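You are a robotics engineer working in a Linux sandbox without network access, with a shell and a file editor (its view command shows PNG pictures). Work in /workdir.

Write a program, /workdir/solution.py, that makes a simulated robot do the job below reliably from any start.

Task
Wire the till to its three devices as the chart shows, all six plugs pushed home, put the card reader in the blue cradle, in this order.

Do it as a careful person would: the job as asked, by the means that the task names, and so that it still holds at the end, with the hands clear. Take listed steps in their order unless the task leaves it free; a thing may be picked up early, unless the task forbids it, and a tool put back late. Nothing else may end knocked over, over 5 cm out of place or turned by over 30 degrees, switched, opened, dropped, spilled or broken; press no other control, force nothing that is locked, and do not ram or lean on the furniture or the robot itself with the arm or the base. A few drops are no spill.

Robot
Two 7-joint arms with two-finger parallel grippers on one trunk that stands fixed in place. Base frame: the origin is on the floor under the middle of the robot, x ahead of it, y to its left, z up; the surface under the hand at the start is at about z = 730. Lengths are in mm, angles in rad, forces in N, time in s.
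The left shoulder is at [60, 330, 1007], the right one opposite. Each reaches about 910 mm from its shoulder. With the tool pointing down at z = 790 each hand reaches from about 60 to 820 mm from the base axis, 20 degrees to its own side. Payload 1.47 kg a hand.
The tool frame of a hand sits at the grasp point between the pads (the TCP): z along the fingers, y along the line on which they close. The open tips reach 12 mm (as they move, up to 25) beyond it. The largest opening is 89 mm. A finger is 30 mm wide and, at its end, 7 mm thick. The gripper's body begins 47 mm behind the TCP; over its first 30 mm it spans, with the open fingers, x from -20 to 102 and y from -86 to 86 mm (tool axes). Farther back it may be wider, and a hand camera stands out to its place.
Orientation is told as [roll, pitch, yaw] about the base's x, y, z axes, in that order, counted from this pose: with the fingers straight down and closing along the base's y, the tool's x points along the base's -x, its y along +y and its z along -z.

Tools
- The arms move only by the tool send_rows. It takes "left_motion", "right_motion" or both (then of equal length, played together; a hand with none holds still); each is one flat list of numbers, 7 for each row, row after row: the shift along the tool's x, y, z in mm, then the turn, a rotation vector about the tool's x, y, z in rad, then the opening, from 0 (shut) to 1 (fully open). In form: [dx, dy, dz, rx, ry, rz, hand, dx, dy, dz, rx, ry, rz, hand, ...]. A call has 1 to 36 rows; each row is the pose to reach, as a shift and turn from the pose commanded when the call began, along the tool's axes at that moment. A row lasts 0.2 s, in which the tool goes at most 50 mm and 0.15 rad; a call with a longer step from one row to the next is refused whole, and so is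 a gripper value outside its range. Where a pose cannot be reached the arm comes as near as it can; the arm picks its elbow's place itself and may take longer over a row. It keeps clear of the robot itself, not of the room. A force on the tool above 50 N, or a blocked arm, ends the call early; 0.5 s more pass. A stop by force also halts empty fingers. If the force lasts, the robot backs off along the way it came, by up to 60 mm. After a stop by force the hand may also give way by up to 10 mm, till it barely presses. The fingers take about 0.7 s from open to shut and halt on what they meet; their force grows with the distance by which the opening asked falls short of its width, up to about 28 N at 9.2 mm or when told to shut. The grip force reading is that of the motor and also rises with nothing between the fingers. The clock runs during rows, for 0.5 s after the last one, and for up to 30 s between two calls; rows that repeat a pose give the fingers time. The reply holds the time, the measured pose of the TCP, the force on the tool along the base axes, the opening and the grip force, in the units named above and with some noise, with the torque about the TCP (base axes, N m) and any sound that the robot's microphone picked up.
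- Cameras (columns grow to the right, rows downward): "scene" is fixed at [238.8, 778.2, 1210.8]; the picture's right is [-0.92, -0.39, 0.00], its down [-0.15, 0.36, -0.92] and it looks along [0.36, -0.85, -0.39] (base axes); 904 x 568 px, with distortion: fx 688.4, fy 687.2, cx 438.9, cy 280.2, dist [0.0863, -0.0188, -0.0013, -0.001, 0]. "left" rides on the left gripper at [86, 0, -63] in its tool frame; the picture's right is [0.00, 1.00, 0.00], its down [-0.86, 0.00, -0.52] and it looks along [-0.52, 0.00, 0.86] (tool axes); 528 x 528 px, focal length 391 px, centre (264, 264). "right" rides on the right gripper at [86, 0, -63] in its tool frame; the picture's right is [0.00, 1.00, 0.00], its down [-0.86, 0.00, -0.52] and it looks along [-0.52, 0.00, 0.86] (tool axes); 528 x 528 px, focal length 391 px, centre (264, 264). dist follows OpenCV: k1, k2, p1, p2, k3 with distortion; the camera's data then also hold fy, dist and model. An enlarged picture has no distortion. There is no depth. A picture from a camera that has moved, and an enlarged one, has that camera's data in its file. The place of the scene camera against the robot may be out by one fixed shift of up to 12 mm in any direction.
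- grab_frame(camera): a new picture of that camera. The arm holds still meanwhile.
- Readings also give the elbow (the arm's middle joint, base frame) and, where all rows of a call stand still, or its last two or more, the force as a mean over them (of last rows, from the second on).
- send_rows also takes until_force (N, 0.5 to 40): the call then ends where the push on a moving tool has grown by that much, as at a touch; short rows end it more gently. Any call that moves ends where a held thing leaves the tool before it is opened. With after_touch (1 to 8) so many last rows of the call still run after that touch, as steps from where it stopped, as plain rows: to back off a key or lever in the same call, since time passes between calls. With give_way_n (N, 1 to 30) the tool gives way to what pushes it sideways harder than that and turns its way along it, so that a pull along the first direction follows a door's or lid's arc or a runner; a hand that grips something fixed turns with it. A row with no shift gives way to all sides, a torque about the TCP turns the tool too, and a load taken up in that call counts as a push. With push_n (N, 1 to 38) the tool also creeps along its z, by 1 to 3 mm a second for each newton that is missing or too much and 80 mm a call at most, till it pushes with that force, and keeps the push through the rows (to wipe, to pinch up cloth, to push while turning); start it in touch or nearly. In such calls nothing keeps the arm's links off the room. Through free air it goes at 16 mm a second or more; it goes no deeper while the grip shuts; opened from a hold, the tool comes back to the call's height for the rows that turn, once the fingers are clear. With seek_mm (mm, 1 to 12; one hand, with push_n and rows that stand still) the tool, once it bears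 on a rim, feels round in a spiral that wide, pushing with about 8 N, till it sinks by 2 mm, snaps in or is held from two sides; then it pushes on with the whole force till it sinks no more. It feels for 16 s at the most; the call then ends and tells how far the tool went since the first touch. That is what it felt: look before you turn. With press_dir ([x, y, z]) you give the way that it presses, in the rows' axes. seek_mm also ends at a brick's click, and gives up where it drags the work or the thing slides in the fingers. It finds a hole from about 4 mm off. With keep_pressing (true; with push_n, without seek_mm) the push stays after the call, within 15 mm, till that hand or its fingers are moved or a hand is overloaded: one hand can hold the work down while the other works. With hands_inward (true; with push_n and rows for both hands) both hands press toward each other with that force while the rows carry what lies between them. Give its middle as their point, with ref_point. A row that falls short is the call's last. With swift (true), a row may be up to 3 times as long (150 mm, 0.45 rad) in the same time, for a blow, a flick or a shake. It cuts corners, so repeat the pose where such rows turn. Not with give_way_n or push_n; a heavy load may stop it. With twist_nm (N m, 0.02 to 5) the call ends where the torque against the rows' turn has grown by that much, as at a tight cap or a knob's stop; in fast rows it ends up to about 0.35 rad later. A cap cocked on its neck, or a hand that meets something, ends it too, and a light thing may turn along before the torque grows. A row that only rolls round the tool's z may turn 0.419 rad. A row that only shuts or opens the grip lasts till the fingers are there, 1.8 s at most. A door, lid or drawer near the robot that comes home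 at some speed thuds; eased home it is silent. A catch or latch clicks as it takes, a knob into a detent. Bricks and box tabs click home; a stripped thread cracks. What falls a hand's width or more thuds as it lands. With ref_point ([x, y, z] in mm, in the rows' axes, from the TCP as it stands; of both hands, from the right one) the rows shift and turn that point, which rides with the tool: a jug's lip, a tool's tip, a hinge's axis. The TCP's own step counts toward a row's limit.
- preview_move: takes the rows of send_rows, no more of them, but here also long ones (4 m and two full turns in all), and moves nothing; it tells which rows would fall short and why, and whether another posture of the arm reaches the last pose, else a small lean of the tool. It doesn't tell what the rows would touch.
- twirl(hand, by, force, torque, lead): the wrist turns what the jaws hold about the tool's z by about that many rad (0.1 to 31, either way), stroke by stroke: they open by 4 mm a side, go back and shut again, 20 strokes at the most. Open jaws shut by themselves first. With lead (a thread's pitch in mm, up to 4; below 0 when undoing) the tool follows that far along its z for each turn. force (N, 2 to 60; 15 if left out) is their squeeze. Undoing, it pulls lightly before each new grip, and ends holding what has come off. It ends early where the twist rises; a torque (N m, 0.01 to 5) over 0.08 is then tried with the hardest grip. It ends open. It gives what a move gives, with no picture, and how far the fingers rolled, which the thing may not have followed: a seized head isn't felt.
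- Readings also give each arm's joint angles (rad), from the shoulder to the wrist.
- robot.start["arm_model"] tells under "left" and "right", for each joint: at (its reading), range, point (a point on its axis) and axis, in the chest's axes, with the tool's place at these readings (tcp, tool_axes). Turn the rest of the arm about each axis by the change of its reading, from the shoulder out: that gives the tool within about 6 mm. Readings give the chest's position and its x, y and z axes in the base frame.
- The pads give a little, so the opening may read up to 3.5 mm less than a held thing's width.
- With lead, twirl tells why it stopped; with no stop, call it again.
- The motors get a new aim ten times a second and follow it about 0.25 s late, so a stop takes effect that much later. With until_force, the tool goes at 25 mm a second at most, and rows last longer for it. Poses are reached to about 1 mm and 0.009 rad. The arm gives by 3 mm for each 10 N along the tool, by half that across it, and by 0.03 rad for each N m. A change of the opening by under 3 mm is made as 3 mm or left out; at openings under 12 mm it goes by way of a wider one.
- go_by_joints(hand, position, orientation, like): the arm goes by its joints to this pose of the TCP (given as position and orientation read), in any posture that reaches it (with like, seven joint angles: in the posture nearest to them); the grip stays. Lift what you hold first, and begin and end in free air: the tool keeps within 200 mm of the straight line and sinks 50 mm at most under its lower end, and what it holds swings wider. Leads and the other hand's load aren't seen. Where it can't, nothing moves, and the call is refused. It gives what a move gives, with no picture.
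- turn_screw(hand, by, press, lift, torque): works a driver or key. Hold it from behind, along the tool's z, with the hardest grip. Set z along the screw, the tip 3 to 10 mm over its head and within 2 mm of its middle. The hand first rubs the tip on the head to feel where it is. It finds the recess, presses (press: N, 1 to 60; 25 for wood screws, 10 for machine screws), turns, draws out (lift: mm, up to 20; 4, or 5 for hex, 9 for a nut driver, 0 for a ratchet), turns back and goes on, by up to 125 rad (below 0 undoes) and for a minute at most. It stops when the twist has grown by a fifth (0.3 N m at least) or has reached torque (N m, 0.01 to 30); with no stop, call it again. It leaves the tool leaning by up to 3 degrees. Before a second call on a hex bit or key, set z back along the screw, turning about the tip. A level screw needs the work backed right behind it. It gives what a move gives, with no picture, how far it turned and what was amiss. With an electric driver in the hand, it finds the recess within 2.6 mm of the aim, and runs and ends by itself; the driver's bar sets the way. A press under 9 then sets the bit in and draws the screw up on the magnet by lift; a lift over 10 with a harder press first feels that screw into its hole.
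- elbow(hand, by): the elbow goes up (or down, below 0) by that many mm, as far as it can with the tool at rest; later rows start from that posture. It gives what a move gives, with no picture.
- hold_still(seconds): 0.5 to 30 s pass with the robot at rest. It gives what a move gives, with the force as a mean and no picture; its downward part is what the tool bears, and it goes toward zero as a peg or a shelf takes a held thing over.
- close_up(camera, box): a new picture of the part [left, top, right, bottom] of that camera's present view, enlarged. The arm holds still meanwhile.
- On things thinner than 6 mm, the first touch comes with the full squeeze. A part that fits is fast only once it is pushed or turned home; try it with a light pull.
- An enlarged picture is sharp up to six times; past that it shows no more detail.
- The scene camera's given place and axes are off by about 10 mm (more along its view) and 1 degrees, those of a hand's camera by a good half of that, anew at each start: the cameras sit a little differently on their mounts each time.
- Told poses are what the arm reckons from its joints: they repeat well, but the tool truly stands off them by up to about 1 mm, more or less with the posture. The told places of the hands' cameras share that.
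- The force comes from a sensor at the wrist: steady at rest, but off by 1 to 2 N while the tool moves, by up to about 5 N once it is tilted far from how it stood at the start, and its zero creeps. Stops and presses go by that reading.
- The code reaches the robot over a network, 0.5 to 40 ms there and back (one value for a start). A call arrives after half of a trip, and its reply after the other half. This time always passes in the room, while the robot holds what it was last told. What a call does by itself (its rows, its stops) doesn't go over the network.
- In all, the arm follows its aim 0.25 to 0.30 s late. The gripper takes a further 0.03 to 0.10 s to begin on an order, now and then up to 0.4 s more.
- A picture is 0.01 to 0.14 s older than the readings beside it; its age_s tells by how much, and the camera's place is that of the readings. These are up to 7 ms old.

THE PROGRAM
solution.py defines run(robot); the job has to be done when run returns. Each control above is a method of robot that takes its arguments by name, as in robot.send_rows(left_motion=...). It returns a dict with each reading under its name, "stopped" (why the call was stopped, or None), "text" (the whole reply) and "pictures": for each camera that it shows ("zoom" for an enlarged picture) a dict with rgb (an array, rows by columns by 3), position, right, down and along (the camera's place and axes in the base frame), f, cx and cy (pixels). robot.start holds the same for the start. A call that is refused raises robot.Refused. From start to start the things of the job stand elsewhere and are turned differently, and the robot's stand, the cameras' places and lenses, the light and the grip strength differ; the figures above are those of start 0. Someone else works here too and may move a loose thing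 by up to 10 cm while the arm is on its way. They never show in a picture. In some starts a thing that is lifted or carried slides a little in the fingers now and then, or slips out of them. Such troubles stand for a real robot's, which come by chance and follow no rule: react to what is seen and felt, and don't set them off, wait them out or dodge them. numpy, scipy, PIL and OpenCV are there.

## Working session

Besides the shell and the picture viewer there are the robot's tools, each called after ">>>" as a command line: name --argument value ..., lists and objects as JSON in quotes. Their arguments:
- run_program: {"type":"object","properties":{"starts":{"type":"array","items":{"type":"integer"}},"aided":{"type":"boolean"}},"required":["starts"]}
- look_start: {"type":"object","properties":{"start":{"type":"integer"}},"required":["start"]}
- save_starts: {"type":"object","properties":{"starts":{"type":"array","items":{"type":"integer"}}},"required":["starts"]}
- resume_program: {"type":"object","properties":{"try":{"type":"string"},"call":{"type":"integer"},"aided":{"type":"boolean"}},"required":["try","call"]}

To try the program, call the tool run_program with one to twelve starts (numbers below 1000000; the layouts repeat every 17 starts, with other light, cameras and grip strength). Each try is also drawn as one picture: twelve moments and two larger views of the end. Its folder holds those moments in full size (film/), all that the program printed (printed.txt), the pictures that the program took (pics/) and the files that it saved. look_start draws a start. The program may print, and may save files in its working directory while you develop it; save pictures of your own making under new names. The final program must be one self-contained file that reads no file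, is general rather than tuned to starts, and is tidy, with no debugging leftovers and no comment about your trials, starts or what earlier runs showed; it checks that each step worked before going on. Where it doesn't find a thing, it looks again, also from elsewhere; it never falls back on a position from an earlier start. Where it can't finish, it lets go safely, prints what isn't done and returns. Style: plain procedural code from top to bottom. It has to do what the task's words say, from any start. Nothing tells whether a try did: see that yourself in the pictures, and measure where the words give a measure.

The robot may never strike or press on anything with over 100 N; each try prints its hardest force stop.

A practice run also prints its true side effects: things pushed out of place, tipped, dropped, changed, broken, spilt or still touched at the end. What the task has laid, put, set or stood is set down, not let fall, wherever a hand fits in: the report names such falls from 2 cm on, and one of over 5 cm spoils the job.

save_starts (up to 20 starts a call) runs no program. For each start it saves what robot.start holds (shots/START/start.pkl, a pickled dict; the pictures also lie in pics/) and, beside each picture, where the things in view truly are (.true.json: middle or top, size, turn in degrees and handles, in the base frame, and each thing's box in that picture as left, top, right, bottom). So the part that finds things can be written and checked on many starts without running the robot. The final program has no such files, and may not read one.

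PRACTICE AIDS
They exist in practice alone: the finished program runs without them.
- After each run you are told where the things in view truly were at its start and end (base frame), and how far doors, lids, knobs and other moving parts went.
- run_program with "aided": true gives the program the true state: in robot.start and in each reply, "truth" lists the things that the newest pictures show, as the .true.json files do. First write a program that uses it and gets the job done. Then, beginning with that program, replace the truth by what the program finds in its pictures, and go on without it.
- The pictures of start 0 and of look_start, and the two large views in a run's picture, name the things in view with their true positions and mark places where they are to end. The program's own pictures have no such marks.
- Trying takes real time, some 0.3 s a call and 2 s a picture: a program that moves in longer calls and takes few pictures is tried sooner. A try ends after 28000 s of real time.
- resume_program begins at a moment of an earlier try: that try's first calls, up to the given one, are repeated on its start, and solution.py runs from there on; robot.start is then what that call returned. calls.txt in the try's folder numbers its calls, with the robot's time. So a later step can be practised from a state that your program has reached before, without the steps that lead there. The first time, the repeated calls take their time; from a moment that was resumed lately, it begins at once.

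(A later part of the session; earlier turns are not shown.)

```bash
cd /workdir && cat src/g_plan.py
```

```text
# ---------------------------------------------------------------- planning

def finger_reach(opening):
    """How far the fingertips stand beyond the TCP."""
    return np.interp(opening, [0, 18, 31, 58, 89], [24.1, 24.9, 24.6, 21.3, 12.0])


def gripper_points(opening):
    """Points on the fingers, the gripper's body and its camera, in the tool frame."""
    tip, inner = finger_reach(opening), opening / 2
    sections = [(-15, 15, inner + 7, tip), (-15, 15, inner + 7, tip - 9), (-15, 15, inner + 14, tip - 11),
                (-15, 15, inner + 15, tip - 23), (-17, 17, inner + 20, tip - 35), (-20, 20, inner + 27, tip - 47),
                (-20, 20, 53 + 0.37 * opening, -37 - 0.29 * opening), (-28, 28, 53 + 0.37 * opening, -80), (-37, 37, 50, -137),
                (-57, -34, 17, -73), (-57, -34, 17, -115), (40, 102, 45, -62), (40, 115, 45, -95)]
    points = [(x, y, z) for low, high, half, z in sections for x in np.linspace(low, high, 5) for y in (-half, half)]
    points += [(x, y, z) for low, high, half, z in sections[6:] for x in (low, high) for y in (-half / 2, 0, half / 2)]
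    return np.array(points + [(x, y, tip) for x in (-15, 0, 15) for y in (-inner, inner)])


def clearance(poses, opening, boxes):
    points = gripper_points(opening)
    return distance_to(np.concatenate([place + points @ axes.T for place, axes in poses]), boxes)


def backed(tool, distance):
    return shifted(tool, -distance * tool[1][:, 2])


def level(pose):
    return pose[0], turned(heading(pose[1][:, 0]))


def grip_pose(pose, width, along, height, lean, flip):
    """The tool pose with the shut fingertips `height` over the table, on a thing at this pose."""
    axes = tool_axes(heading(pose[1][:, 0]) + flip * np.pi, lean)
    tips = pose[0] + along * level(pose)[1][:, 0]
    tips[2] = state["table"] + height + 15 * np.sin(lean)
    return tips - finger_reach(width) * axes[:, 2], axes


def grips(pose, boxes, width, openings, height, styles):
    """Ways for either hand to take a thing without touching the boxes, the easiest first.

    A style is (shift along the thing, lean of the tool, whether it faces backward, its cost).
    """
    found = []
    for along, lean, flip, cost in styles:
        tool = grip_pose(pose, width, along, height, lean, flip)
        way_in = [backed(tool, distance) for distance in (0, 12, 25, 45, HOVER)]
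        rooms = [(clearance(way_in, opening, boxes), opening) for opening in openings]
        room, opening = max(rooms, key=lambda pair: min(pair[0], 4.0) + 0.01 * pair[1])
        if room < 1.0:
            continue
        for hand, wrist in itertools.product(SIDE, (-2.5, 2.5)):
            joints, strain = path_strain(hand, [overhead(way_in[-1]), way_in[-1], tool], wrist)
            if strain < MOST_STRAIN:
                found.append({"hand": hand, "wrist": joints[6], "tool": tool, "hold": compose(inverse(tool), level(pose)),
                              "width": width, "opening": opening, "style": (along, height, lean, flip), "strain": strain,
                              "cost": cost + 0.3 * max(6.0 - room, 0) + setbacks(pose[0], hand) + 0.05 * (hand != state["busy"])})
    return sorted(found, key=lambda grip: grip["cost"] + grip["strain"])


def setbacks(place, hand):
    """What earlier failures near this place add to the cost of trying there again."""
    return sum(1.0 + (hand == then) for spot, then in state["setbacks"] if np.linalg.norm(spot - place) < 15)


def holding(grip, pose):
    """The tool pose that puts the held thing at this pose."""
    return compose(pose, inverse(grip["hold"]))


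def carry_cost(grip, poses, boxes):
    """The cost of a grip that also has to bring its thing through these poses."""
    tools = [holding(grip, pose) for pose in poses]
    room = clearance(tools + [backed(tools[-1], 40)], grip["width"] + 14, boxes)
    if room < 1.0:
        return np.inf
    return grip["cost"] + 0.3 * max(5.0 - room, 0) + max(grip["strain"], path_strain(grip["hand"], tools, grip["wrist"])[1])


def plug_grips(scene, plug):
    width = LEADS[plug["colour"]]["width"]
    styles = [(-7.0, 0.17, 0, 0.0), (-7.0, 0.33, 0, 0.6), (-7.0, 0.17, 1, 1.0), (-15.0, 0.17, 0, 1.5)]
    return grips(plug["pose"], obstacles(scene, plug), width, (width + 18, width + 9), 1.2, styles)


def crowding(scene, colour, pose, layer):
    """How much cable lies where the fingers have to stand beside a plug: 0 for none, 1 for a length."""
    half = LEADS[colour]["width"] / 2
    sides = np.concatenate([patch(pose, (-24, 10), (side * (half + 2), side * (half + 17))) for side in (-1, 1)])
    return min(on_map(layer, sides).mean() / 0.12, 1.5)


def before_socket(socket):
    """Points of the room that the hand and its plug need before a socket."""
    return patch((state["sockets"][socket] - 14 * Z, np.eye(3)), (-88, 0), (-30, 30), 8.0)


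def blocks(box, socket):
    return distance_to(before_socket(socket), [box]) < 3


def rear(pose):
    return pose[0] - (PLUG_LENGTH / 2 + SLEEVE_LENGTH) * pose[1][:, 0]


def overstretch(scene, plug, pose):
    """How far the other end of the lead would have to follow if this plug were at the pose."""
    colour = plug["colour"]
    ends = [other["pose"] for other in scene["plugs"] if other["colour"] == colour and other is not plug]
    ends += [seated_pose(socket) for socket in state["seated"] if socket[0] == colour]
    return max([np.linalg.norm(rear(end) - rear(pose)) - 0.9 * LEADS[colour]["cable"] for end in ends] + [0.0])


def pairs(scene):
    """Each loose plug with its socket: of a lead's two plugs, the left one goes to the left socket."""
    for colour in LEADS:
        plugs = sorted((plug for plug in scene["plugs"] if plug["colour"] == colour), key=lambda plug: -plug["pose"][0][1])
        sockets = sorted(free_sockets(colour), key=lambda socket: -SOCKET_ROW[socket])
        if len(plugs) == 1:
            sockets = [min(sockets, key=lambda socket: abs(state["sockets"][socket][1] - plugs[0]["pose"][0][1]))]
        yield from zip(plugs, sockets)


def spot_cost(scene, plug, pose):
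    """How poor a place on the table is to leave a plug at."""
    colour, box = plug["colour"], plug_box(plug["colour"], pose)
    place = pose[0] - state["origin"]
    if not (FREE_STRETCH[0, 0] + 45 < place[0] < -65 and FREE_STRETCH[0, 1] + 70 < place[1] < FREE_STRETCH[1, 1] - 70):
        return np.inf
    if distance_to(patch(pose, (-35, 30), (-30, 30), 10.0), obstacles(scene, plug)) < 5:
        return np.inf
    foreign = np.any([layer for name, layer in scene["cable"].items() if name != colour], axis=0)
    return (3 * sum(blocks(box, socket) for socket in SOCKET_ROW if socket not in state["seated"] and socket != plug["socket"])
            + crowding(scene, colour, pose, foreign) + on_map(foreign, patch(pose, (-25, 25), (-9, 9))).any()
            + overstretch(scene, plug, pose) / 15)


def plug_spots(scene, plug):
    """Places to leave a plug at, pointing at the devices and on the way to its socket; the best first."""
    spots = []
    start, goal = plug["pose"][0], state["sockets"][plug["socket"]]
    for x, y in itertools.product((-125.0, -160.0, -195.0), np.arange(-460.0, 520.0, 25.0)):
        pose = state["origin"] + [x, y, PLUG_HEIGHT / 2], np.eye(3)
        detour = np.linalg.norm(pose[0] - goal) + 0.5 * np.linalg.norm(pose[0] - start)
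        if detour < 1.5 * np.linalg.norm(goal - start) + 300:
            spots.append((spot_cost(scene, plug, pose) + detour / 400, pose))
    return sorted((spot for spot in spots if np.isfinite(spot[0])), key=lambda spot: spot[0])


def plan_insert(scene, plug):
    socket = plug["socket"]
    if any(blocks(box, socket) for box in loose_boxes(scene, plug)):
        return None
    home = seated_pose(socket)
    boxes = fixed_boxes(DEVICE_BOXES + BORDER_BOXES)
    options = [(carry_cost(grip, [shifted(home, np.array([-70, 0, 25])), home], boxes), grip) for grip in plug["grips"]]
    cost, grip = min(options + [(np.inf, None)], key=lambda option: option[0])
    return {"do": insert_plug, "thing": plug, "grip": grip, "cost": cost + overstretch(scene, plug, home) / 50}


def plan_shift(scene, plug):
    """Lay a plug down elsewhere: out of the way, turned round or within the other hand's reach."""
    best = None
    boxes = obstacles(scene, plug)
    for cost, spot in plug_spots(scene, plug)[:30] if plug["grips"] else []:
        if best and cost > best["cost"]:
            break
        if np.linalg.norm(spot[0] - plug["pose"][0]) < 30 and angle_between(spot[1], plug["pose"][1]) < 0.3:
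            continue
        for grip in plug["grips"][:6]:
            total = cost + carry_cost(grip, [spot], boxes)
            if total < (best["cost"] if best else np.inf):
                best = {"do": shift_plug, "thing": plug, "grip": grip, "spot": spot, "cost": total}
    return best


def cable_course(layer, pose):
    """Poses along a plug's cable, facing the plug, as far as it can be followed on the map."""
    course, yaw, lost = [rear(pose)], heading(-pose[1][:, 0]), 0
    while len(course) < 40 and lost < 5:
        turns = np.linspace(-0.7, 0.7, 15)
        ways = np.stack([np.cos(yaw + turns), np.sin(yaw + turns), 0 * turns], axis=1)
        hits = on_map(layer, course[-1] + np.arange(3.0, 13.0)[:, None, None] * ways).sum(axis=0) * np.cos(turns)
        lost = 0 if hits.max() > 3 else lost + 1
        if not lost:
            yaw += np.average(turns, weights=(hits / hits.max()) ** 6)
        course.append(course[-1] + 5 * turned(yaw)[:, 0])
    course = np.array(course[:len(course) - lost])
    course[:, 2] = state["table"] + 2
    return [(here, turned(heading(ahead - behind))) for ahead, here, behind in zip(course, course[2:], course[4:])]


def plan_pull(scene, plug):
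    """Draw a plug that the fingers cannot get at into the open, by its cable."""
    best = None
    colour, boxes = plug["colour"], obstacles(scene, plug)
    hemmed_in = plug["pose"][0][0] > state["origin"][0] - 25
    backward = np.pi if hemmed_in else heading(-plug["pose"][1][:, 0])
    draws = [length * turned(backward + turn)[:, 0] for length in range(50, 190, 20)
             for turn in ((0.0,) if hemmed_in else (0.0, -0.5, 0.5, -1.0, 1.0))]
    draws = sorted(((spot_cost(scene, plug, shifted(plug["pose"], draw)) + np.linalg.norm(draw) / 150, draw) for draw in draws),
                   key=lambda pair: pair[0])
    for number, pose in list(enumerate(cable_course(scene["cable"][colour], plug["pose"])))[2::2]:
        sides = np.concatenate([patch(pose, (-16, 16), (7 * side, 20 * side)) for side in (-1, 1)])
        cost = number / 20 + 25 * on_map(scene["cables"], sides).mean()
        if best and cost > best["cost"]:
            continue
        for grip in grips(pose, boxes, 4.0, (24.0,), 0.5, [(0.0, 0.0, 0, 0.0), (0.0, 0.12, 0, 0.3)])[:2]:
            for draw_cost, draw in draws[:4]:
                if pose[0][0] + draw[0] > state["origin"][0] + FREE_STRETCH[0, 0] + 10:
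                    total = cost + draw_cost + carry_cost(grip, [shifted(pose, draw / 2), shifted(pose, draw)], boxes)
                    if total < (best["cost"] if best else np.inf):
                        best = {"do": pull_plug, "thing": plug, "grip": grip, "draw": draw, "cable": pose, "cost": total}
    return best


def reader_grips(scene):
    reader = scene["reader"]
    styles = [(along * (1 - 2 * flip), lean, flip, abs(along) / 50 + lean)
              for flip in (0, 1) for lean in (0.0, 0.17, 0.33, 0.48) for along in (0.0, -22.0, 22.0)]
    height = reader["pose"][0][2] - state["table"] - READER_SIZE[2] / 2 + 11.5
    return grips(reader["pose"], obstacles(scene, reader), READER_SIZE[1], (80.0, 68.0), height, styles)


def reader_spots(scene):
    """Free places for the reader, away from the cables and the sockets; the best first."""
    reader, spots = scene["reader"], []
    boxes = obstacles(scene, reader)
    for x, y, yaw in itertools.product(np.arange(-225.0, 0, 15.0), np.arange(-500.0, -150, 15.0), np.radians(np.arange(0, 180, 30))):
        pose = state["origin"] + [x, y, READER_SIZE[2] / 2], turned(yaw)
        outline = patch(shifted(pose, -6 * Z), (-68, 68), (-38, 38), 12.0)
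        if outline[:, 0].min() > state["origin"][0] + FREE_STRETCH[0, 0] - 5 and distance_to(outline, boxes) > 3:
            spots.append((20 * on_map(scene["cables"], patch(pose, (-66, 66), (-36, 36), 4.0)).mean() + (y + 500) / 300
                          + 3 * sum(blocks((pose, READER_SIZE / 2), socket) for socket in SOCKET_ROW if socket not in state["seated"])
                          + np.linalg.norm(pose[0] - reader["pose"][0]) / 400, pose))
    return sorted(spots, key=lambda spot: spot[0])


def plan_reader_aside(scene, lengthwise=False):
    """Lay the reader on a free place; `lengthwise` has it end up in line with the cradle."""
    best = None
    reader, ways = scene["reader"], reader_grips(scene)[:6]
    spots = [spot for spot in reader_spots(scene) if not lengthwise or abs(spot[1][1][0, 0]) > 0.8]
    for cost, spot in spots[:40]:
        if best and cost > best["cost"]:
            break
        for grip, flip in itertools.product(ways, (0, 1)):
            goal = spot[0], spot[1] @ turned(flip * np.pi)
            turn = angle_between(goal[1], reader["pose"][1])
            total = cost + 0.2 * turn + carry_cost(grip, [goal], obstacles(scene, reader)) if turn < 2.2 else np.inf
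            if total < (best["cost"] if best else np.inf):
                best = {"do": shift_reader, "thing": reader, "grip": grip, "spot": goal, "cost": total}
    return best


def pocket_pose(grip):
    """Where the reader lies in the cradle, the way round that this grip brings it."""
    return state["sockets"]["red", "cradle"] + POCKET + READER_SIZE[2] / 2 * Z, turned(grip["style"][3] * np.pi)


def plan_cradle(scene):
    boxes = fixed_boxes(DEVICE_BOXES + BORDER_BOXES)
    options = [(carry_cost(grip, [shifted(pocket_pose(grip), np.array(shift)) for shift in ([-165, 0, 26], [0, 0, 26], [0, 0, 0])], boxes), grip)
               for grip in reader_grips(scene)]
    cost, grip = min(options + [(np.inf, None)], key=lambda option: option[0])
    return {"do": cradle_reader, "thing": scene["reader"], "grip": grip, "cost": cost} if np.isfinite(cost) else None


def reader_in_the_way(scene):
    """Whether the reader lies on a cable or before a socket."""
    reader = scene["reader"]
    around = on_map(scene["cables"], patch(reader["pose"], (-66, 66), (-35, 35))).sum()
    return around > 6 or any(blocks(reader["box"], socket) for socket in SOCKET_ROW if socket not in state["seated"])


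def plan_wiring(scene):
    """The cheapest next step toward having every plug in its socket."""
    plans = []
    for plug, socket in pairs(scene):
        plug["socket"], plug["grips"] = socket, plug_grips(scene, plug)
    if scene["reader"] and state["reader_moves"] < 3:
        hampered = any(not plug["grips"] and distance_to(plug["pose"][0], [scene["reader"]["box"]]) < 45 for plug in scene["plugs"])
        plan = plan_reader_aside(scene) if hampered or reader_in_the_way(scene) else None
        if plan:
            return plan
    for plug in scene["plugs"]:
        hard = crowding(scene, plug["colour"], plug["pose"], scene["cables"]) + 5 * plug["buried"]
        direct = plan_insert(scene, plug)
        blocking = any(blocks(plug["box"], other["socket"]) for other in scene["plugs"] if other is not plug)
        options = [(direct, hard)]
        if blocking or (direct and direct["cost"] > 2):
            options.append((plan_shift(scene, plug), hard + 1.0))
        if not plug["grips"] or plug["buried"]:
            options.append((plan_pull(scene, plug), 3.0 if plug["buried"] else -2.0))
        elif setbacks(plug["pose"][0], None):
            options.append((plan_pull(scene, plug), 2.0))
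        plans += [dict(plan, cost=plan["cost"] + extra) for plan, extra in options if plan and np.isfinite(plan["cost"])]
    for plan in plans: print('  plan', plan['do'].__name__, plan['thing']['colour'], plan['thing']['socket'][1], plan['grip']['hand'], np.round(plan['grip']['style'], 2), round(plan['cost'], 2))  #D
    return min(plans, key=lambda plan: plan["cost"], default=None)
```

```bash
cd /workdir && cat src/h_do.py src/y_debug.py tlib.py mont.py
```

```text
# ---------------------------------------------------------------- handling

def over_table(hand, opening):
    """Height of the fingertips' lowest corner over the table."""
    place, axes = tool_pose(hand)
    return (place + axes[:, 2] * finger_reach(opening))[2] - 15 * abs(axes[2, 0]) - state["table"]


def lower(hand, depth, force=3.0):
    """Go gently down by `depth` at most; tells whether something was touched."""
    goal = shifted(tool_pose(hand), -depth * Z)
    if depth > 14 and not move(hand, shifted(goal, 10 * Z), step=5.0, until_force=force + 1):
        return True
    move(hand, goal, step=1.5, until_force=force)
    return bool(state["reply"]["stopped"])


def let_go(hand, opening):
    """Open the fingers and draw them off the way they came."""
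    set_fingers(hand, opening)
    move(hand, backed(tool_pose(hand), 20), step=5.0, until_force=8.0)
    move(hand, backed(tool_pose(hand), 50))
    state["load"] = None


def set_down(hand, opening):
    """Lower what the hand holds until it rests, and let go."""
    if grip_width(hand) > 2:
        lower(hand, max(over_table(hand, grip_width(hand)), 0) + 3)
    let_go(hand, opening)


def hover(grip):
    """Bring the hand over its grip with the fingers ready, and take a picture."""
    hand, above = grip["hand"], backed(grip["tool"], HOVER)
    if not (travel(hand, above, grip["wrist"]) or move(hand, above)):
        return None
    return look(hand)


def reaimed(grip, pose):
    """The same grip on a thing that has been seen more exactly, or None if it has been moved."""
    along, height, lean, flip = grip["style"]
    tool = grip_pose(pose, grip["width"], along, height, lean, flip)
    print('  reaim', (tool[0] - grip['tool'][0]).round(1), round(angle_between(tool[1], grip['tool'][1]), 3))  #D
    if np.linalg.norm(tool[0] - grip["tool"][0]) > 10 or angle_between(tool[1], grip["tool"][1]) > 0.3:
        return None
    return dict(grip, tool=tool, hold=compose(inverse(tool), level(pose)))


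def reach_down(grip, gap):
    """Bring the open fingers down round a thing until they touch the table, then `gap` up again."""
    hand = grip["hand"]
    move(hand, backed(grip["tool"], HOVER - 25), opening=grip["opening"], rest=2)
    move(hand, backed(grip["tool"], 35), step=20.0)
    if not move(hand, backed(grip["tool"], 7), step=5.0, until_force=4.0) and over_table(hand, grip["opening"]) > 9:
        return False
    move(hand, shifted(grip["tool"], 4 * Z), step=2.0, until_force=4.0)
    lower(hand, over_table(hand, grip["opening"]) + 3.5)
    height = over_table(hand, grip["opening"])
    print('  touch', round(height, 1))  #D
    move(hand, shifted(tool_pose(hand), gap * Z))
    return height < 8


def take_plug(plug, grip):
    """Pick a plug up by its sides; gives the grip as it turned out, or None."""
    colour, view = plug["colour"], hover(grip)
    if view is None:
        return None
    pose, seen = fit_plug(view, colour, plug["pose"], np.array([4, 4, 1.5, 0.03, 0.05, 0.15]))
    check_truth(colour + ' plug', pose, seen)  #D
    grip = reaimed(grip, pose) if seen > 0.4 else None
    if grip is None:
        return None
    hand = grip["hand"]
    if reach_down(grip, 2.0):
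        state["load"] = grip
        width = set_fingers(hand, 0.0)
        if width > grip["width"] + 1.2 and over_table(hand, width) < 4:
            set_fingers(hand, grip["opening"])
            move(hand, shifted(tool_pose(hand), 4.5 * Z))
            width = set_fingers(hand, 0.0)
        if -3.0 < width - grip["width"] < 1.2:
            grip["hold"] = compose(inverse(tool_pose(hand)), level(pose))
            return grip
    let_go(hand, grip["opening"])
    return None


def still_held(grip):
    return abs(grip_width(grip["hand"]) - grip["width"] + 1) < 3


def held_pose(grip):
    return compose(tool_pose(grip["hand"]), grip["hold"])


def carry(grip, poses, step=25.0):
    """Take the held thing through these poses, stopping if it catches or slips out."""
    for pose in poses:
        goal = holding(grip, pose)
        if not (move(grip["hand"], goal, step=step, until_force=CARRY_FORCE) and still_held(grip)):
            return False
    return True


def way_to(grip, goal, height, back):
    """Poses that lift the held thing to `height`, keep it `back` from the devices and end over the goal."""
    start, limit = held_pose(grip), state["origin"][0] - back
    up = np.array([start[0][0], start[0][1], state["table"] + height])
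    poses = [(up, start[1])]
    if up[0] > limit + 5:
        poses.append((np.r_[limit, up[1:]], start[1]))
    return poses + [(np.array([min(goal[0][0], limit), goal[0][1], up[2]]), goal[1])]


def see_in_hand(grip, colour, view):
    """Measure how the plug sits between the fingers; tells whether it was seen."""
    hand = grip["hand"]
    place, axes = grip["hold"]
    between_pads = place * [1, 0, 1], axes
    for spread in ((1.5, 0.3, 0.7, 0.01, 0.02, 0.01), (4.0, 0.4, 3.0, 0.01, 0.2, 0.02)):
        pose, seen = fit_plug(view, colour, compose(tool_pose(hand), between_pads), np.array(spread))
        print('  in hand', (compose(inverse(tool_pose(hand)), pose)[0] - between_pads[0]).round(2), cv2.Rodrigues(axes.T @ tool_pose(hand)[1].T @ pose[1])[0].ravel().round(3), seen)  #D
        if seen > 0.75:
            break
    if seen > 0.5:
        grip["hold"] = compose(inverse(tool_pose(hand)), pose)
    return seen > 0.5


def push(hand, force, **options):
    """Press toward the devices; tells whether a plug was heard to snap in."""
    still = [0.0] * 6 + [state["opening"][hand] / FULL_OPENING]
    reply = act("send_rows", **{hand + "_motion": still * 5}, push_n=force, press_dir=(tool_pose(hand)[1].T @ X).tolist(), **options)
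    return "snap" in reply["text"] or "click" in reply["text"]


def push_home(grip, socket):
    """Line the held plug up with its socket by eye, then feel it in and push it home."""
    hand, colour = grip["hand"], socket[0]
    tip = LEADS[colour]["tip"]
    for seek in (3.0, 5.0, 5.0):
        if not carry(grip, [shifted(seated_pose(socket), np.array([-tip - 29, 0, -1.5]))], step=5.0):
            return False
        view = look(hand, held_pose(grip)[0] + 8 * X, 70.0)
        seen = see_in_hand(grip, colour, view)
        place = find_socket([view], colour, state["sockets"][socket], 1.5)
        show_in_hand(view, grip, colour, place)  #D
        if not seen:
            return False
        if place is not None:
            state["sockets"][socket] = place
        home = seated_pose(socket)
        if clearance([holding(grip, home)], grip["width"], fixed_boxes(DEVICE_BOXES)) < 2:
            return False
        for gap in (16.0, 8.0, 3.0):
            move(hand, holding(grip, shifted(home, -(tip + gap) * X)), step=4.0, until_force=CARRY_FORCE)
        print('  before push', (held_pose(grip)[0] - home[0] + tip * X).round(2))  #D
        snapped = push(hand, 24.0, seek_mm=seek)
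        short = (home[0] - held_pose(grip)[0])[0]
        print('  after push', snapped, (held_pose(grip)[0] - home[0]).round(2))  #D
        if not snapped and short < tip - 4:
            snapped = push(hand, 34.0)
            short = (home[0] - held_pose(grip)[0])[0]
            print('  after push 2', snapped, (held_pose(grip)[0] - home[0]).round(2))  #D
        if snapped or short < 1:
            return True
        if not (move(hand, shifted(tool_pose(hand), -(tip + 8) * X), step=3.0, until_force=25.0) and still_held(grip)):
            return False
    return False


def looks_seated(view, socket):
    """Whether the picture shows a plug in the socket, close against the device."""
    home = seated_pose(socket)
    pose, seen = fit_plug(view, socket[0], home, np.array([3.0, 1.0, 0.7, 0.03, 0.03, 0.03]))
    print('  seated?', socket, (pose[0] - home[0]).round(2), cv2.Rodrigues(pose[1])[0].ravel().round(3), seen)  #D
    return seen > 0.4 and np.linalg.norm(pose[0] - home[0]) < 3


def insert_plug(plan):
    plug, socket = plan["thing"], plan["thing"]["socket"]
    grip = take_plug(plug, plan["grip"])
    if grip is None:
        return False
    hand = grip["hand"]
    before = shifted(seated_pose(socket), -60 * X)
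    if carry(grip, way_to(grip, before, 48.0, 75.0)) and push_home(grip, socket):
        let_go(hand, grip["width"] + 16)
        if looks_seated(look(hand, seated_pose(socket)[0], 80.0), socket):
            state["seated"].add(socket)
            return True
        return False
    if still_held(grip) and held_pose(grip)[0][0] > state["origin"][0] - 100:
        carry(grip, [shifted(held_pose(grip), (state["origin"][0] - 110 - held_pose(grip)[0][0]) * X)])
    set_down(hand, grip["opening"])
    return False


def shift_plug(plan):
    grip = take_plug(plan["thing"], plan["grip"])
    if grip is None:
        return False
    arrived = carry(grip, way_to(grip, plan["spot"], 42.0, 75.0))
    set_down(grip["hand"], grip["opening"])
    return arrived


def pull_plug(plan):
    grip, colour, pose = plan["grip"], plan["thing"]["colour"], plan["cable"]
    view = hover(grip)
    if view is None:
        return False
    points = patch(pose, (-12, 12), (-9, 9), 1.0)
    cable = points[sample(tint(view, colour)[1].astype(np.float32), pixels(view, points[None]))[0] > 0.5]
    grip = reaimed(grip, (cable.mean(axis=0), pose[1])) if len(cable) > 40 else None
    if grip is None:
        return False
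    hand, drawn = grip["hand"], False
    if reach_down(grip, 1.0):
        state["load"] = grip
        if 0.5 < set_fingers(hand, 0.0) < 6:
            start = shifted(tool_pose(hand), 4 * Z)
            drawn = move(hand, start) and move(hand, shifted(start, plan["draw"]), step=5.0, until_force=CARRY_FORCE)
    let_go(hand, grip["opening"])
    return drawn


def take_reader(reader, grip):
    """Pick the reader up by its sides; gives the grip as it turned out, or None."""
    view = hover(grip)
    if view is None:
        return None
    pose, match = fit_reader(view, reader["pose"], np.array([4, 4, 2, 0.04, 0.03, 0.1]))
    check_truth('card reader', pose, match)  #D
    grip = reaimed(grip, pose) if match > 0.3 else None
    if grip is None:
        return None
    hand = grip["hand"]
    move(hand, backed(grip["tool"], HOVER - 25), opening=grip["opening"], rest=2)
    move(hand, backed(grip["tool"], 35), step=20.0)
    if move(hand, grip["tool"], step=5.0, until_force=4.0):
        state["load"] = grip
        set_fingers(hand, 0.0)
        if still_held(grip):
            grip["hold"] = compose(inverse(tool_pose(hand)), pose)
            return grip
    let_go(hand, grip["opening"])
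    return None


def see_reader_in_hand(grip):
    pose, match = fit_reader(look(grip["hand"]), held_pose(grip), np.array([6, 1, 3, 0.02, 0.1, 0.02]))
    print('  reader in hand', (pose[0] - held_pose(grip)[0]).round(1), cv2.Rodrigues(held_pose(grip)[1].T @ pose[1])[0].ravel().round(3), round(match, 2))  #D
    if match > 0.3:
        grip["hold"] = compose(inverse(tool_pose(grip["hand"])), pose)
    return match > 0.3


def shift_reader(plan):
    grip = take_reader(plan["thing"], plan["grip"])
    if grip is None:
        return False
    state["reader_moves"] += 1
    arrived = carry(grip, way_to(grip, plan["spot"], READER_SIZE[2] / 2 + 20, 75.0))
    arrived = arrived and carry(grip, [shifted(plan["spot"], 20 * Z)])
    set_down(grip["hand"], grip["opening"])
    return arrived


def lies_in_cradle(hand):
    """Whether the reader is seen lying flat on the floor of the cradle's pocket."""
    floor = state["sockets"]["red", "cradle"] + POCKET
    travel(hand, looking_at(floor + 28 * Z, 250, 0.8, 0.0))
    pose = find_reader(look(hand), floor[:2] - 90, floor[:2] + 90, floor[2] - state["table"])
    if pose is None:
        return False
    offset = pose[0] - floor - READER_SIZE[2] / 2 * Z
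    print('  in cradle?', offset.round(1), pose[1][:, 2].round(3))  #D
    return bool(np.all(np.abs(offset) < [10, 7, 4]) and pose[1][2, 2] > np.cos(0.07))


def cradle_reader(plan):
    grip = take_reader(plan["thing"], plan["grip"])
    if grip is None:
        return False
    hand, pocket = grip["hand"], pocket_pose(grip)
    over = shifted(pocket, 27 * Z)
    before = shifted(over, -165 * X)
    if carry(grip, way_to(grip, before, READER_SIZE[2] / 2 + 37, 77.0)) and see_reader_in_hand(grip) and carry(grip, [before, over]):
        for _ in range(3):
            if not (see_reader_in_hand(grip) and carry(grip, [shifted(pocket, 23 * Z)])):
                break
            lower(hand, 27.0)
            print('  lowered', (held_pose(grip)[0] - pocket[0]).round(1))  #D
            if held_pose(grip)[0][2] < pocket[0][2] + 4.5:
                let_go(hand, READER_SIZE[1] + 14)
                return lies_in_cradle(hand)
            carry(grip, [over])
    if still_held(grip) and held_pose(grip)[0][0] > before[0][0] + 5:
        carry(grip, [shifted(held_pose(grip), 5 * Z), shifted(before, np.array([-60, 0, 5]))])
    set_down(hand, grip["opening"])
    return False


# ---------------------------------------------------------------- the job

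def perform(plan):
    print('DO', plan['do'].__name__, plan['thing'].get('colour', ''), plan['thing'].get('socket', ''), plan['grip']['hand'], np.round(plan['grip']['style'], 2), plan['thing']['pose'][0].round(), plan['spot'][0].round() if 'spot' in plan else '', 'call', state['calls'])  #D
    done = plan["do"](plan)
    print('RESULT', done)  #D
    if not done:
        state["setbacks"].append((plan["thing"]["pose"][0], plan["grip"]["hand"]))
        state["setbacks"] += [(plan["cable"][0], plan["grip"]["hand"])] if "cable" in plan else []
    return done


def check_wiring():
    """Look at every seated plug again, and forget those that are not in place."""
    for socket in sorted(state["seated"], key=lambda socket: SIDE[state["busy"]] * -SOCKET_ROW[socket]):
        home = seated_pose(socket)[0]
        hand = "left" if home[1] > 0 else "right"
        travel(hand, looking_at(home, 270, 0.9, 0.0))
        if not looks_seated(look(hand, home, 80.0), socket):
            state["seated"].discard(socket)


def wire_till():
    idle = 0
    for _ in range(40):
        if len(state["seated"]) < len(SOCKET_ROW):
            plan = plan_wiring(survey())
            idle = 0 if plan else idle + 1
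            if idle == 2:
                return False
            if plan:
                perform(plan)
        else:
            check_wiring()
            if len(state["seated"]) == len(SOCKET_ROW):
                return True
    return False


def stow_reader():
    for _ in range(8):
        scene = survey()
        plan = scene["reader"] and (plan_cradle(scene) or plan_reader_aside(scene, lengthwise=True))
        if plan and perform(plan) and plan["do"] is cradle_reader:
            return True
    return False


def run(robot):
    state.clear()
    state.update(robot=robot, reply=robot.start, opening=dict.fromkeys(SIDE, FULL_OPENING), table=730.0, busy="left",
                 camera_fix={}, lens={}, wood={}, seated=set(), setbacks=[], reader_moves=0, load=None)
    start_debug()  #D
    wired = stowed = False
    try:
        wired = find_devices() and wire_till()
        stowed = wired and stow_reader()
    except robot.Refused as refusal:
        print("The robot refused a move:", refusal)
        if state["load"]:
            set_down(state["load"]["hand"], state["load"]["opening"])
    for hand in SIDE:
        rest(hand)
    for colour, device in SOCKET_ROW:
        if (colour, device) not in state["seated"]:
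            print(f"Not done: the {colour} plug is not in the {device}.")
    print("The till is wired and the card reader lies in its cradle." if stowed else "Not done: the card reader is not in its cradle.")
import time, pickle  #D
def trace(control, arguments):  #D
    r = state["reply"]; hand = arguments.get('hand') or ('left' if 'left_motion' in arguments else 'right' if 'right_motion' in arguments else state.get('last_hand', 'left')); state['last_hand'] = hand; state['calls'] = state.get('calls', 0) + 1  #D
    extra = [l for l in r['text'].split('\n') if 'heard' in l or 'went since' in l or 'short' in l]  #D
    opts = {k: v for k, v in arguments.items() if k in ('until_force', 'push_n', 'seek_mm')}  #D
    if control != 'hold_still': print(f"   {r['time_s']:.0f} {hand[0]} {control[:4]} {r[hand + '_position']} {r[hand + '_orientation']} F{r[hand + '_ft_force']} w{r[hand + '_gripper_width']} j3,7 {r[hand + '_joint angles'][2]},{r[hand + '_joint angles'][6]} {opts or ''} {(r['stopped'] or '')[:110]} {extra or ''}")  #D
import builtins  #D
def print(*a):  #D
    line = ' '.join(str(b) for b in a)  #D
    if 'logfile' in state: state['logfile'].write(line + '\n'); state['logfile'].flush()  #D
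    if 'logfile' not in state or line.startswith(('Not done', 'The ')): builtins.print(line)  #D
def start_debug():  #D
    state['logfile'] = open('log.txt', 'w'); state['n'] = 0; state['truth'] = []; state['t0'] = time.time(); robot = state['robot']  #D
    for name in ('grab_frame', 'close_up'):  #D
        def wrapped(f=getattr(robot, name), **k):  #D
            r = f(**k); state['calls'] = state.get('calls', 0) + 1; state['truth'] = r.get('truth', []); return r  #D
        setattr(robot, name, wrapped)  #D
def keep(name, image, data):  #D
    state['n'] = state.get('n', 0) + 1; name = f"d{state['n']:02d}_{name}"; print('  saved', name, 'real', round(time.time() - state.get('t0', 0)))  #D
    cv2.imwrite(name + '.jpg', np.clip(image, 0, 255).astype('u1')[:, :, ::-1])  #D
    slim = lambda v: {k: (x.astype('u1') if k == 'rgb' else x) for k, x in v.items() if k not in ('balanced', 'grey')}  #D
    data = dict(data, views=[slim(v) for v in data['views']], state={k: v for k, v in state.items() if k not in ('robot', 'logfile', 'lens', 'reply', 'load')}, reply={k: v for k, v in state['reply'].items() if k != 'pictures'})  #D
    pickle.dump(data, open(name + '.pkl', 'wb'))  #D
def check_truth(name, pose, score):  #D
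    T = [t for t in state.get('truth', []) if t['name'] == name]  #D
    cen = pose[0] + (pose[1][:, 0] * (LEADS[name.split()[0]]['tip'] - 10) / 2 if 'plug' in name else 0)  #D
    if T: t = min(T, key=lambda t: np.linalg.norm(cen - t['centre'])); print('  truth', name, (cen - t['centre']).round(1), round((np.degrees(heading(pose[1][:, 0])) - t['yaw'] + 90) % 360 - 180, 1), t['centre'], t['tilt'], round(score, 2))  #D
def show_scene(scene, views):  #D
    low, high = state['origin'][:2] + FREE_STRETCH + [[-30, 0], [0, 0]]; grid = table_grid(low, high, 1.0, 4.0)  #D
    nearest = np.argmin([np.abs(grid[..., 1] - v['told'][0][1]) + 1e4 * ~in_picture(v, pixels(v, grid)) for v in views], axis=0)  #D
    im = np.ascontiguousarray(sum(sample(v['rgb'], pixels(v, grid)) * (nearest == i)[..., None] for i, v in enumerate(views)).astype('u1'))  #D
    for t in scene['plugs'] + ([scene['reader']] if scene['reader'] else []):  #D
        (p, R), h = t['box']; q = p + np.array([[1, 1, 0], [1.3, 0, 0], [1, -1, 0], [-1, -1, 0], [-1, 1, 0]]) * (h + 3) @ R.T  #D
        cv2.polylines(im, [(q[:, :2] - low)[:, ::-1].round().astype('i4')], True, (255, 0, 255) if t.get('buried') else (0, 255, 0))  #D
    print('SCENE', len(views), [(p['colour'][0], *(p['pose'][0] - state['origin']).round().astype(int).tolist(), round(np.degrees(heading(p['pose'][1][:, 0]))), round(float(p['score']), 2), 'B' * bool(p['buried'])) for p in scene['plugs']])  #D
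    keep('scene', im[::-1, ::-1], dict(views=views))  #D
def show_in_hand(view, grip, colour, place):  #D
    im = view['rgb'].astype('u1').copy(); pose = held_pose(grip); v, u = np.mgrid[0:528:2, 0:528:2]  #D
    near = np.hypot(u - pixels(view, pose[0])[0], v - pixels(view, pose[0])[1]) < 190; sp = np.c_[u[near], v[near]][::3]  #D
    gap = passing(colour, pose, camera_pose(view)[0], rays(view, sp))[0]; im[tuple(sp[np.abs(gap) < .12].T[::-1])] = (0, 255, 0)  #D
    if place is not None:  #D
        h = np.array(LEADS[colour]['hole']) / 2; cv2.polylines(im, [pixels(view, place + np.array([[0, a * h[0], b * h[1]] for a, b in ((1, 1), (1, -1), (-1, -1), (-1, 1))])).round().astype('i4')], True, (0, 255, 255))  #D
    print('  cam in tool', compose(inverse(tool_pose(grip['hand'])), view['told'])[0].round(2), (cv2.Rodrigues(CAMERA_AXES.T @ tool_pose(grip['hand'])[1].T @ view['told'][1])[0].ravel() * 1000).round(1))  #D
    check_truth(colour + ' plug', pose, 0); keep('hand', im[::-1, ::-1], dict(views=[view], grip=grip, colour=colour))  #D
import pickle,glob,time,sys
for f in sorted(glob.glob('/workdir/src/[a-y]_*.py')): exec(open(f).read())
def load(d): return pickle.load(open(d+'/log.pkl','rb'))
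def setup(L,pre='far'):
    state['camera_fix']={}
    for l in L: l['v']=as_view(l['hand'],l['pic'])
    for h in SIDE: state['camera_fix'][h]=calibrate_camera([l['v'] for l in L if l['name']==pre+h])
def truth(L,name): return [t for t in L[-1]['r']['truth'] if t['name']==name]
def rect(v,o,a,b,na,nb,s,grid=10,gam=.7):
    A,B=np.meshgrid(np.arange(-na,na,s),np.arange(-nb,nb,s))
    im=sample(v['rgb'],pixels(v,np.array(o,float)+A[...,None]*np.array(a)+B[...,None]*np.array(b))); im=(255*(im/255)**gam).astype('u1')
    if grid:
        for g in np.arange(-(na//grid)*grid,na,grid):
            u=int(round((g+na)/s)); im[::6,u]=(0,255,0); cv2.putText(im,'%g'%g,(u,10),0,.35,(255,0,255))
        for g in np.arange(-(nb//grid)*grid,nb,grid):
            u=int(round((g+nb)/s)); im[u,::6]=(0,255,0); cv2.putText(im,'%g'%g,(0,u),0,.35,(255,0,255))
    return im
def save(ims,n,name='v/a.png'):
    ims=list(ims)
    while len(ims)%n: ims.append(ims[0]*0)
    cv2.imwrite(name,np.vstack([np.hstack(ims[i:i+n]) for i in range(0,len(ims),n)]).astype('u1')[:,:,::-1])
import json
def pic(path):
    d=json.load(open(path[:-4]+'.json')); d['rgb']=cv2.imread(path)[:,:,::-1].copy(); return d
def runviews(d,hand): return [as_view(hand,pic(f)) for f in sorted(glob.glob(f'/workdir/runs/{d}/pics/*_{hand}.png'))[1:5]]
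def restore(d,n,kind):
    D=pickle.load(open(glob.glob(f'/workdir/runs/{d}/d{n:02d}_{kind}.pkl')[0],'rb')); state.clear(); state.update(D['state']); state['reply']=D['reply']
    for v in D['views']: v['rgb']=v['rgb'].astype('f4'); v['grey']=v['rgb'].mean(2)
    class R: start=pickle.load(open('/workdir/shots/0/start.pkl','rb'))
    state['robot']=R
    return D
import sys,glob,cv2,numpy as np
d,kind=sys.argv[1],sys.argv[2]
fs=sorted(glob.glob(f'runs/{d}/d*_{kind}.jpg'))
if len(sys.argv)>3: fs=[f for f in fs if int(f.split('/d')[-1][:2]) in map(int,sys.argv[3].split(','))]
ims=[]
for f in fs:
    im=cv2.imread(f)
    if kind=='scene': im=im[60:,60:]; im=cv2.resize(im,None,fx=0.72,fy=0.72,interpolation=cv2.INTER_AREA)
    else: im=cv2.resize(im,(400,400),interpolation=cv2.INTER_AREA)
    cv2.putText(im,f.split('/')[-1][:3],(5,20),0,0.7,(255,255,255),2); ims.append(im)
n=2 if kind=='scene' else 4
while len(ims)%n: ims.append(ims[0]*0)
cv2.imwrite('m.jpg',np.vstack([np.hstack(ims[i:i+n]) for i in range(0,len(ims),n)]))
```

```bash
cd /workdir && cat mont2.py; ls runs; python - <<'E'
import cv2,numpy as np,glob
fs=[]
for s in range(17):
    c=glob.glob(f'runs/00[789]_start{s}/d01_scene.jpg')
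    fs.append((s,c[-1]))
ims=[]
for s,f in fs:
    im=cv2.imread(f); im=im[60:,130:]; im=cv2.resize(im,None,fx=0.62,fy=0.62,interpolation=cv2.INTER_AREA)
    cv2.putText(im,str(s),(5,20),0,0.7,(255,255,255),2); ims.append(im)
while len(ims)%3: ims.append(ims[0]*0)
cv2.imwrite('m.jpg',np.vstack([np.hstack(ims[i:i+3]) for i in range(0,len(ims),3)]))
E
```

```text
import sys,glob,cv2,numpy as np
ims=[]
for s in sys.argv[1:]:
    f=sorted(glob.glob(f'runs/00[789]_start{s}/d01_scene.jpg'))[0]
    im=cv2.imread(f)[30:,130:]; im=cv2.resize(im,None,fx=0.9,fy=0.9,interpolation=cv2.INTER_AREA)
    cv2.putText(im,s,(5,20),0,0.7,(255,255,255),2); ims.append(im)
while len(ims)%2: ims.append(ims[0]*0)
cv2.imwrite('m.jpg',np.vstack([np.hstack(ims[i:i+2]) for i in range(0,len(ims),2)]))
002_start0
003_start0
004_start0
005_start18
005_start20
005_start21
005_start23
005_start27
005_start28
005_start30
005_start32
006_start0
006_start2
007_start0
007_start7
008_start1
008_start10
008_start11
008_start12
008_start13
008_start2
008_start3
008_start4
008_start5
008_start6
008_start8
008_start9
009_start14
009_start15
009_start16
```

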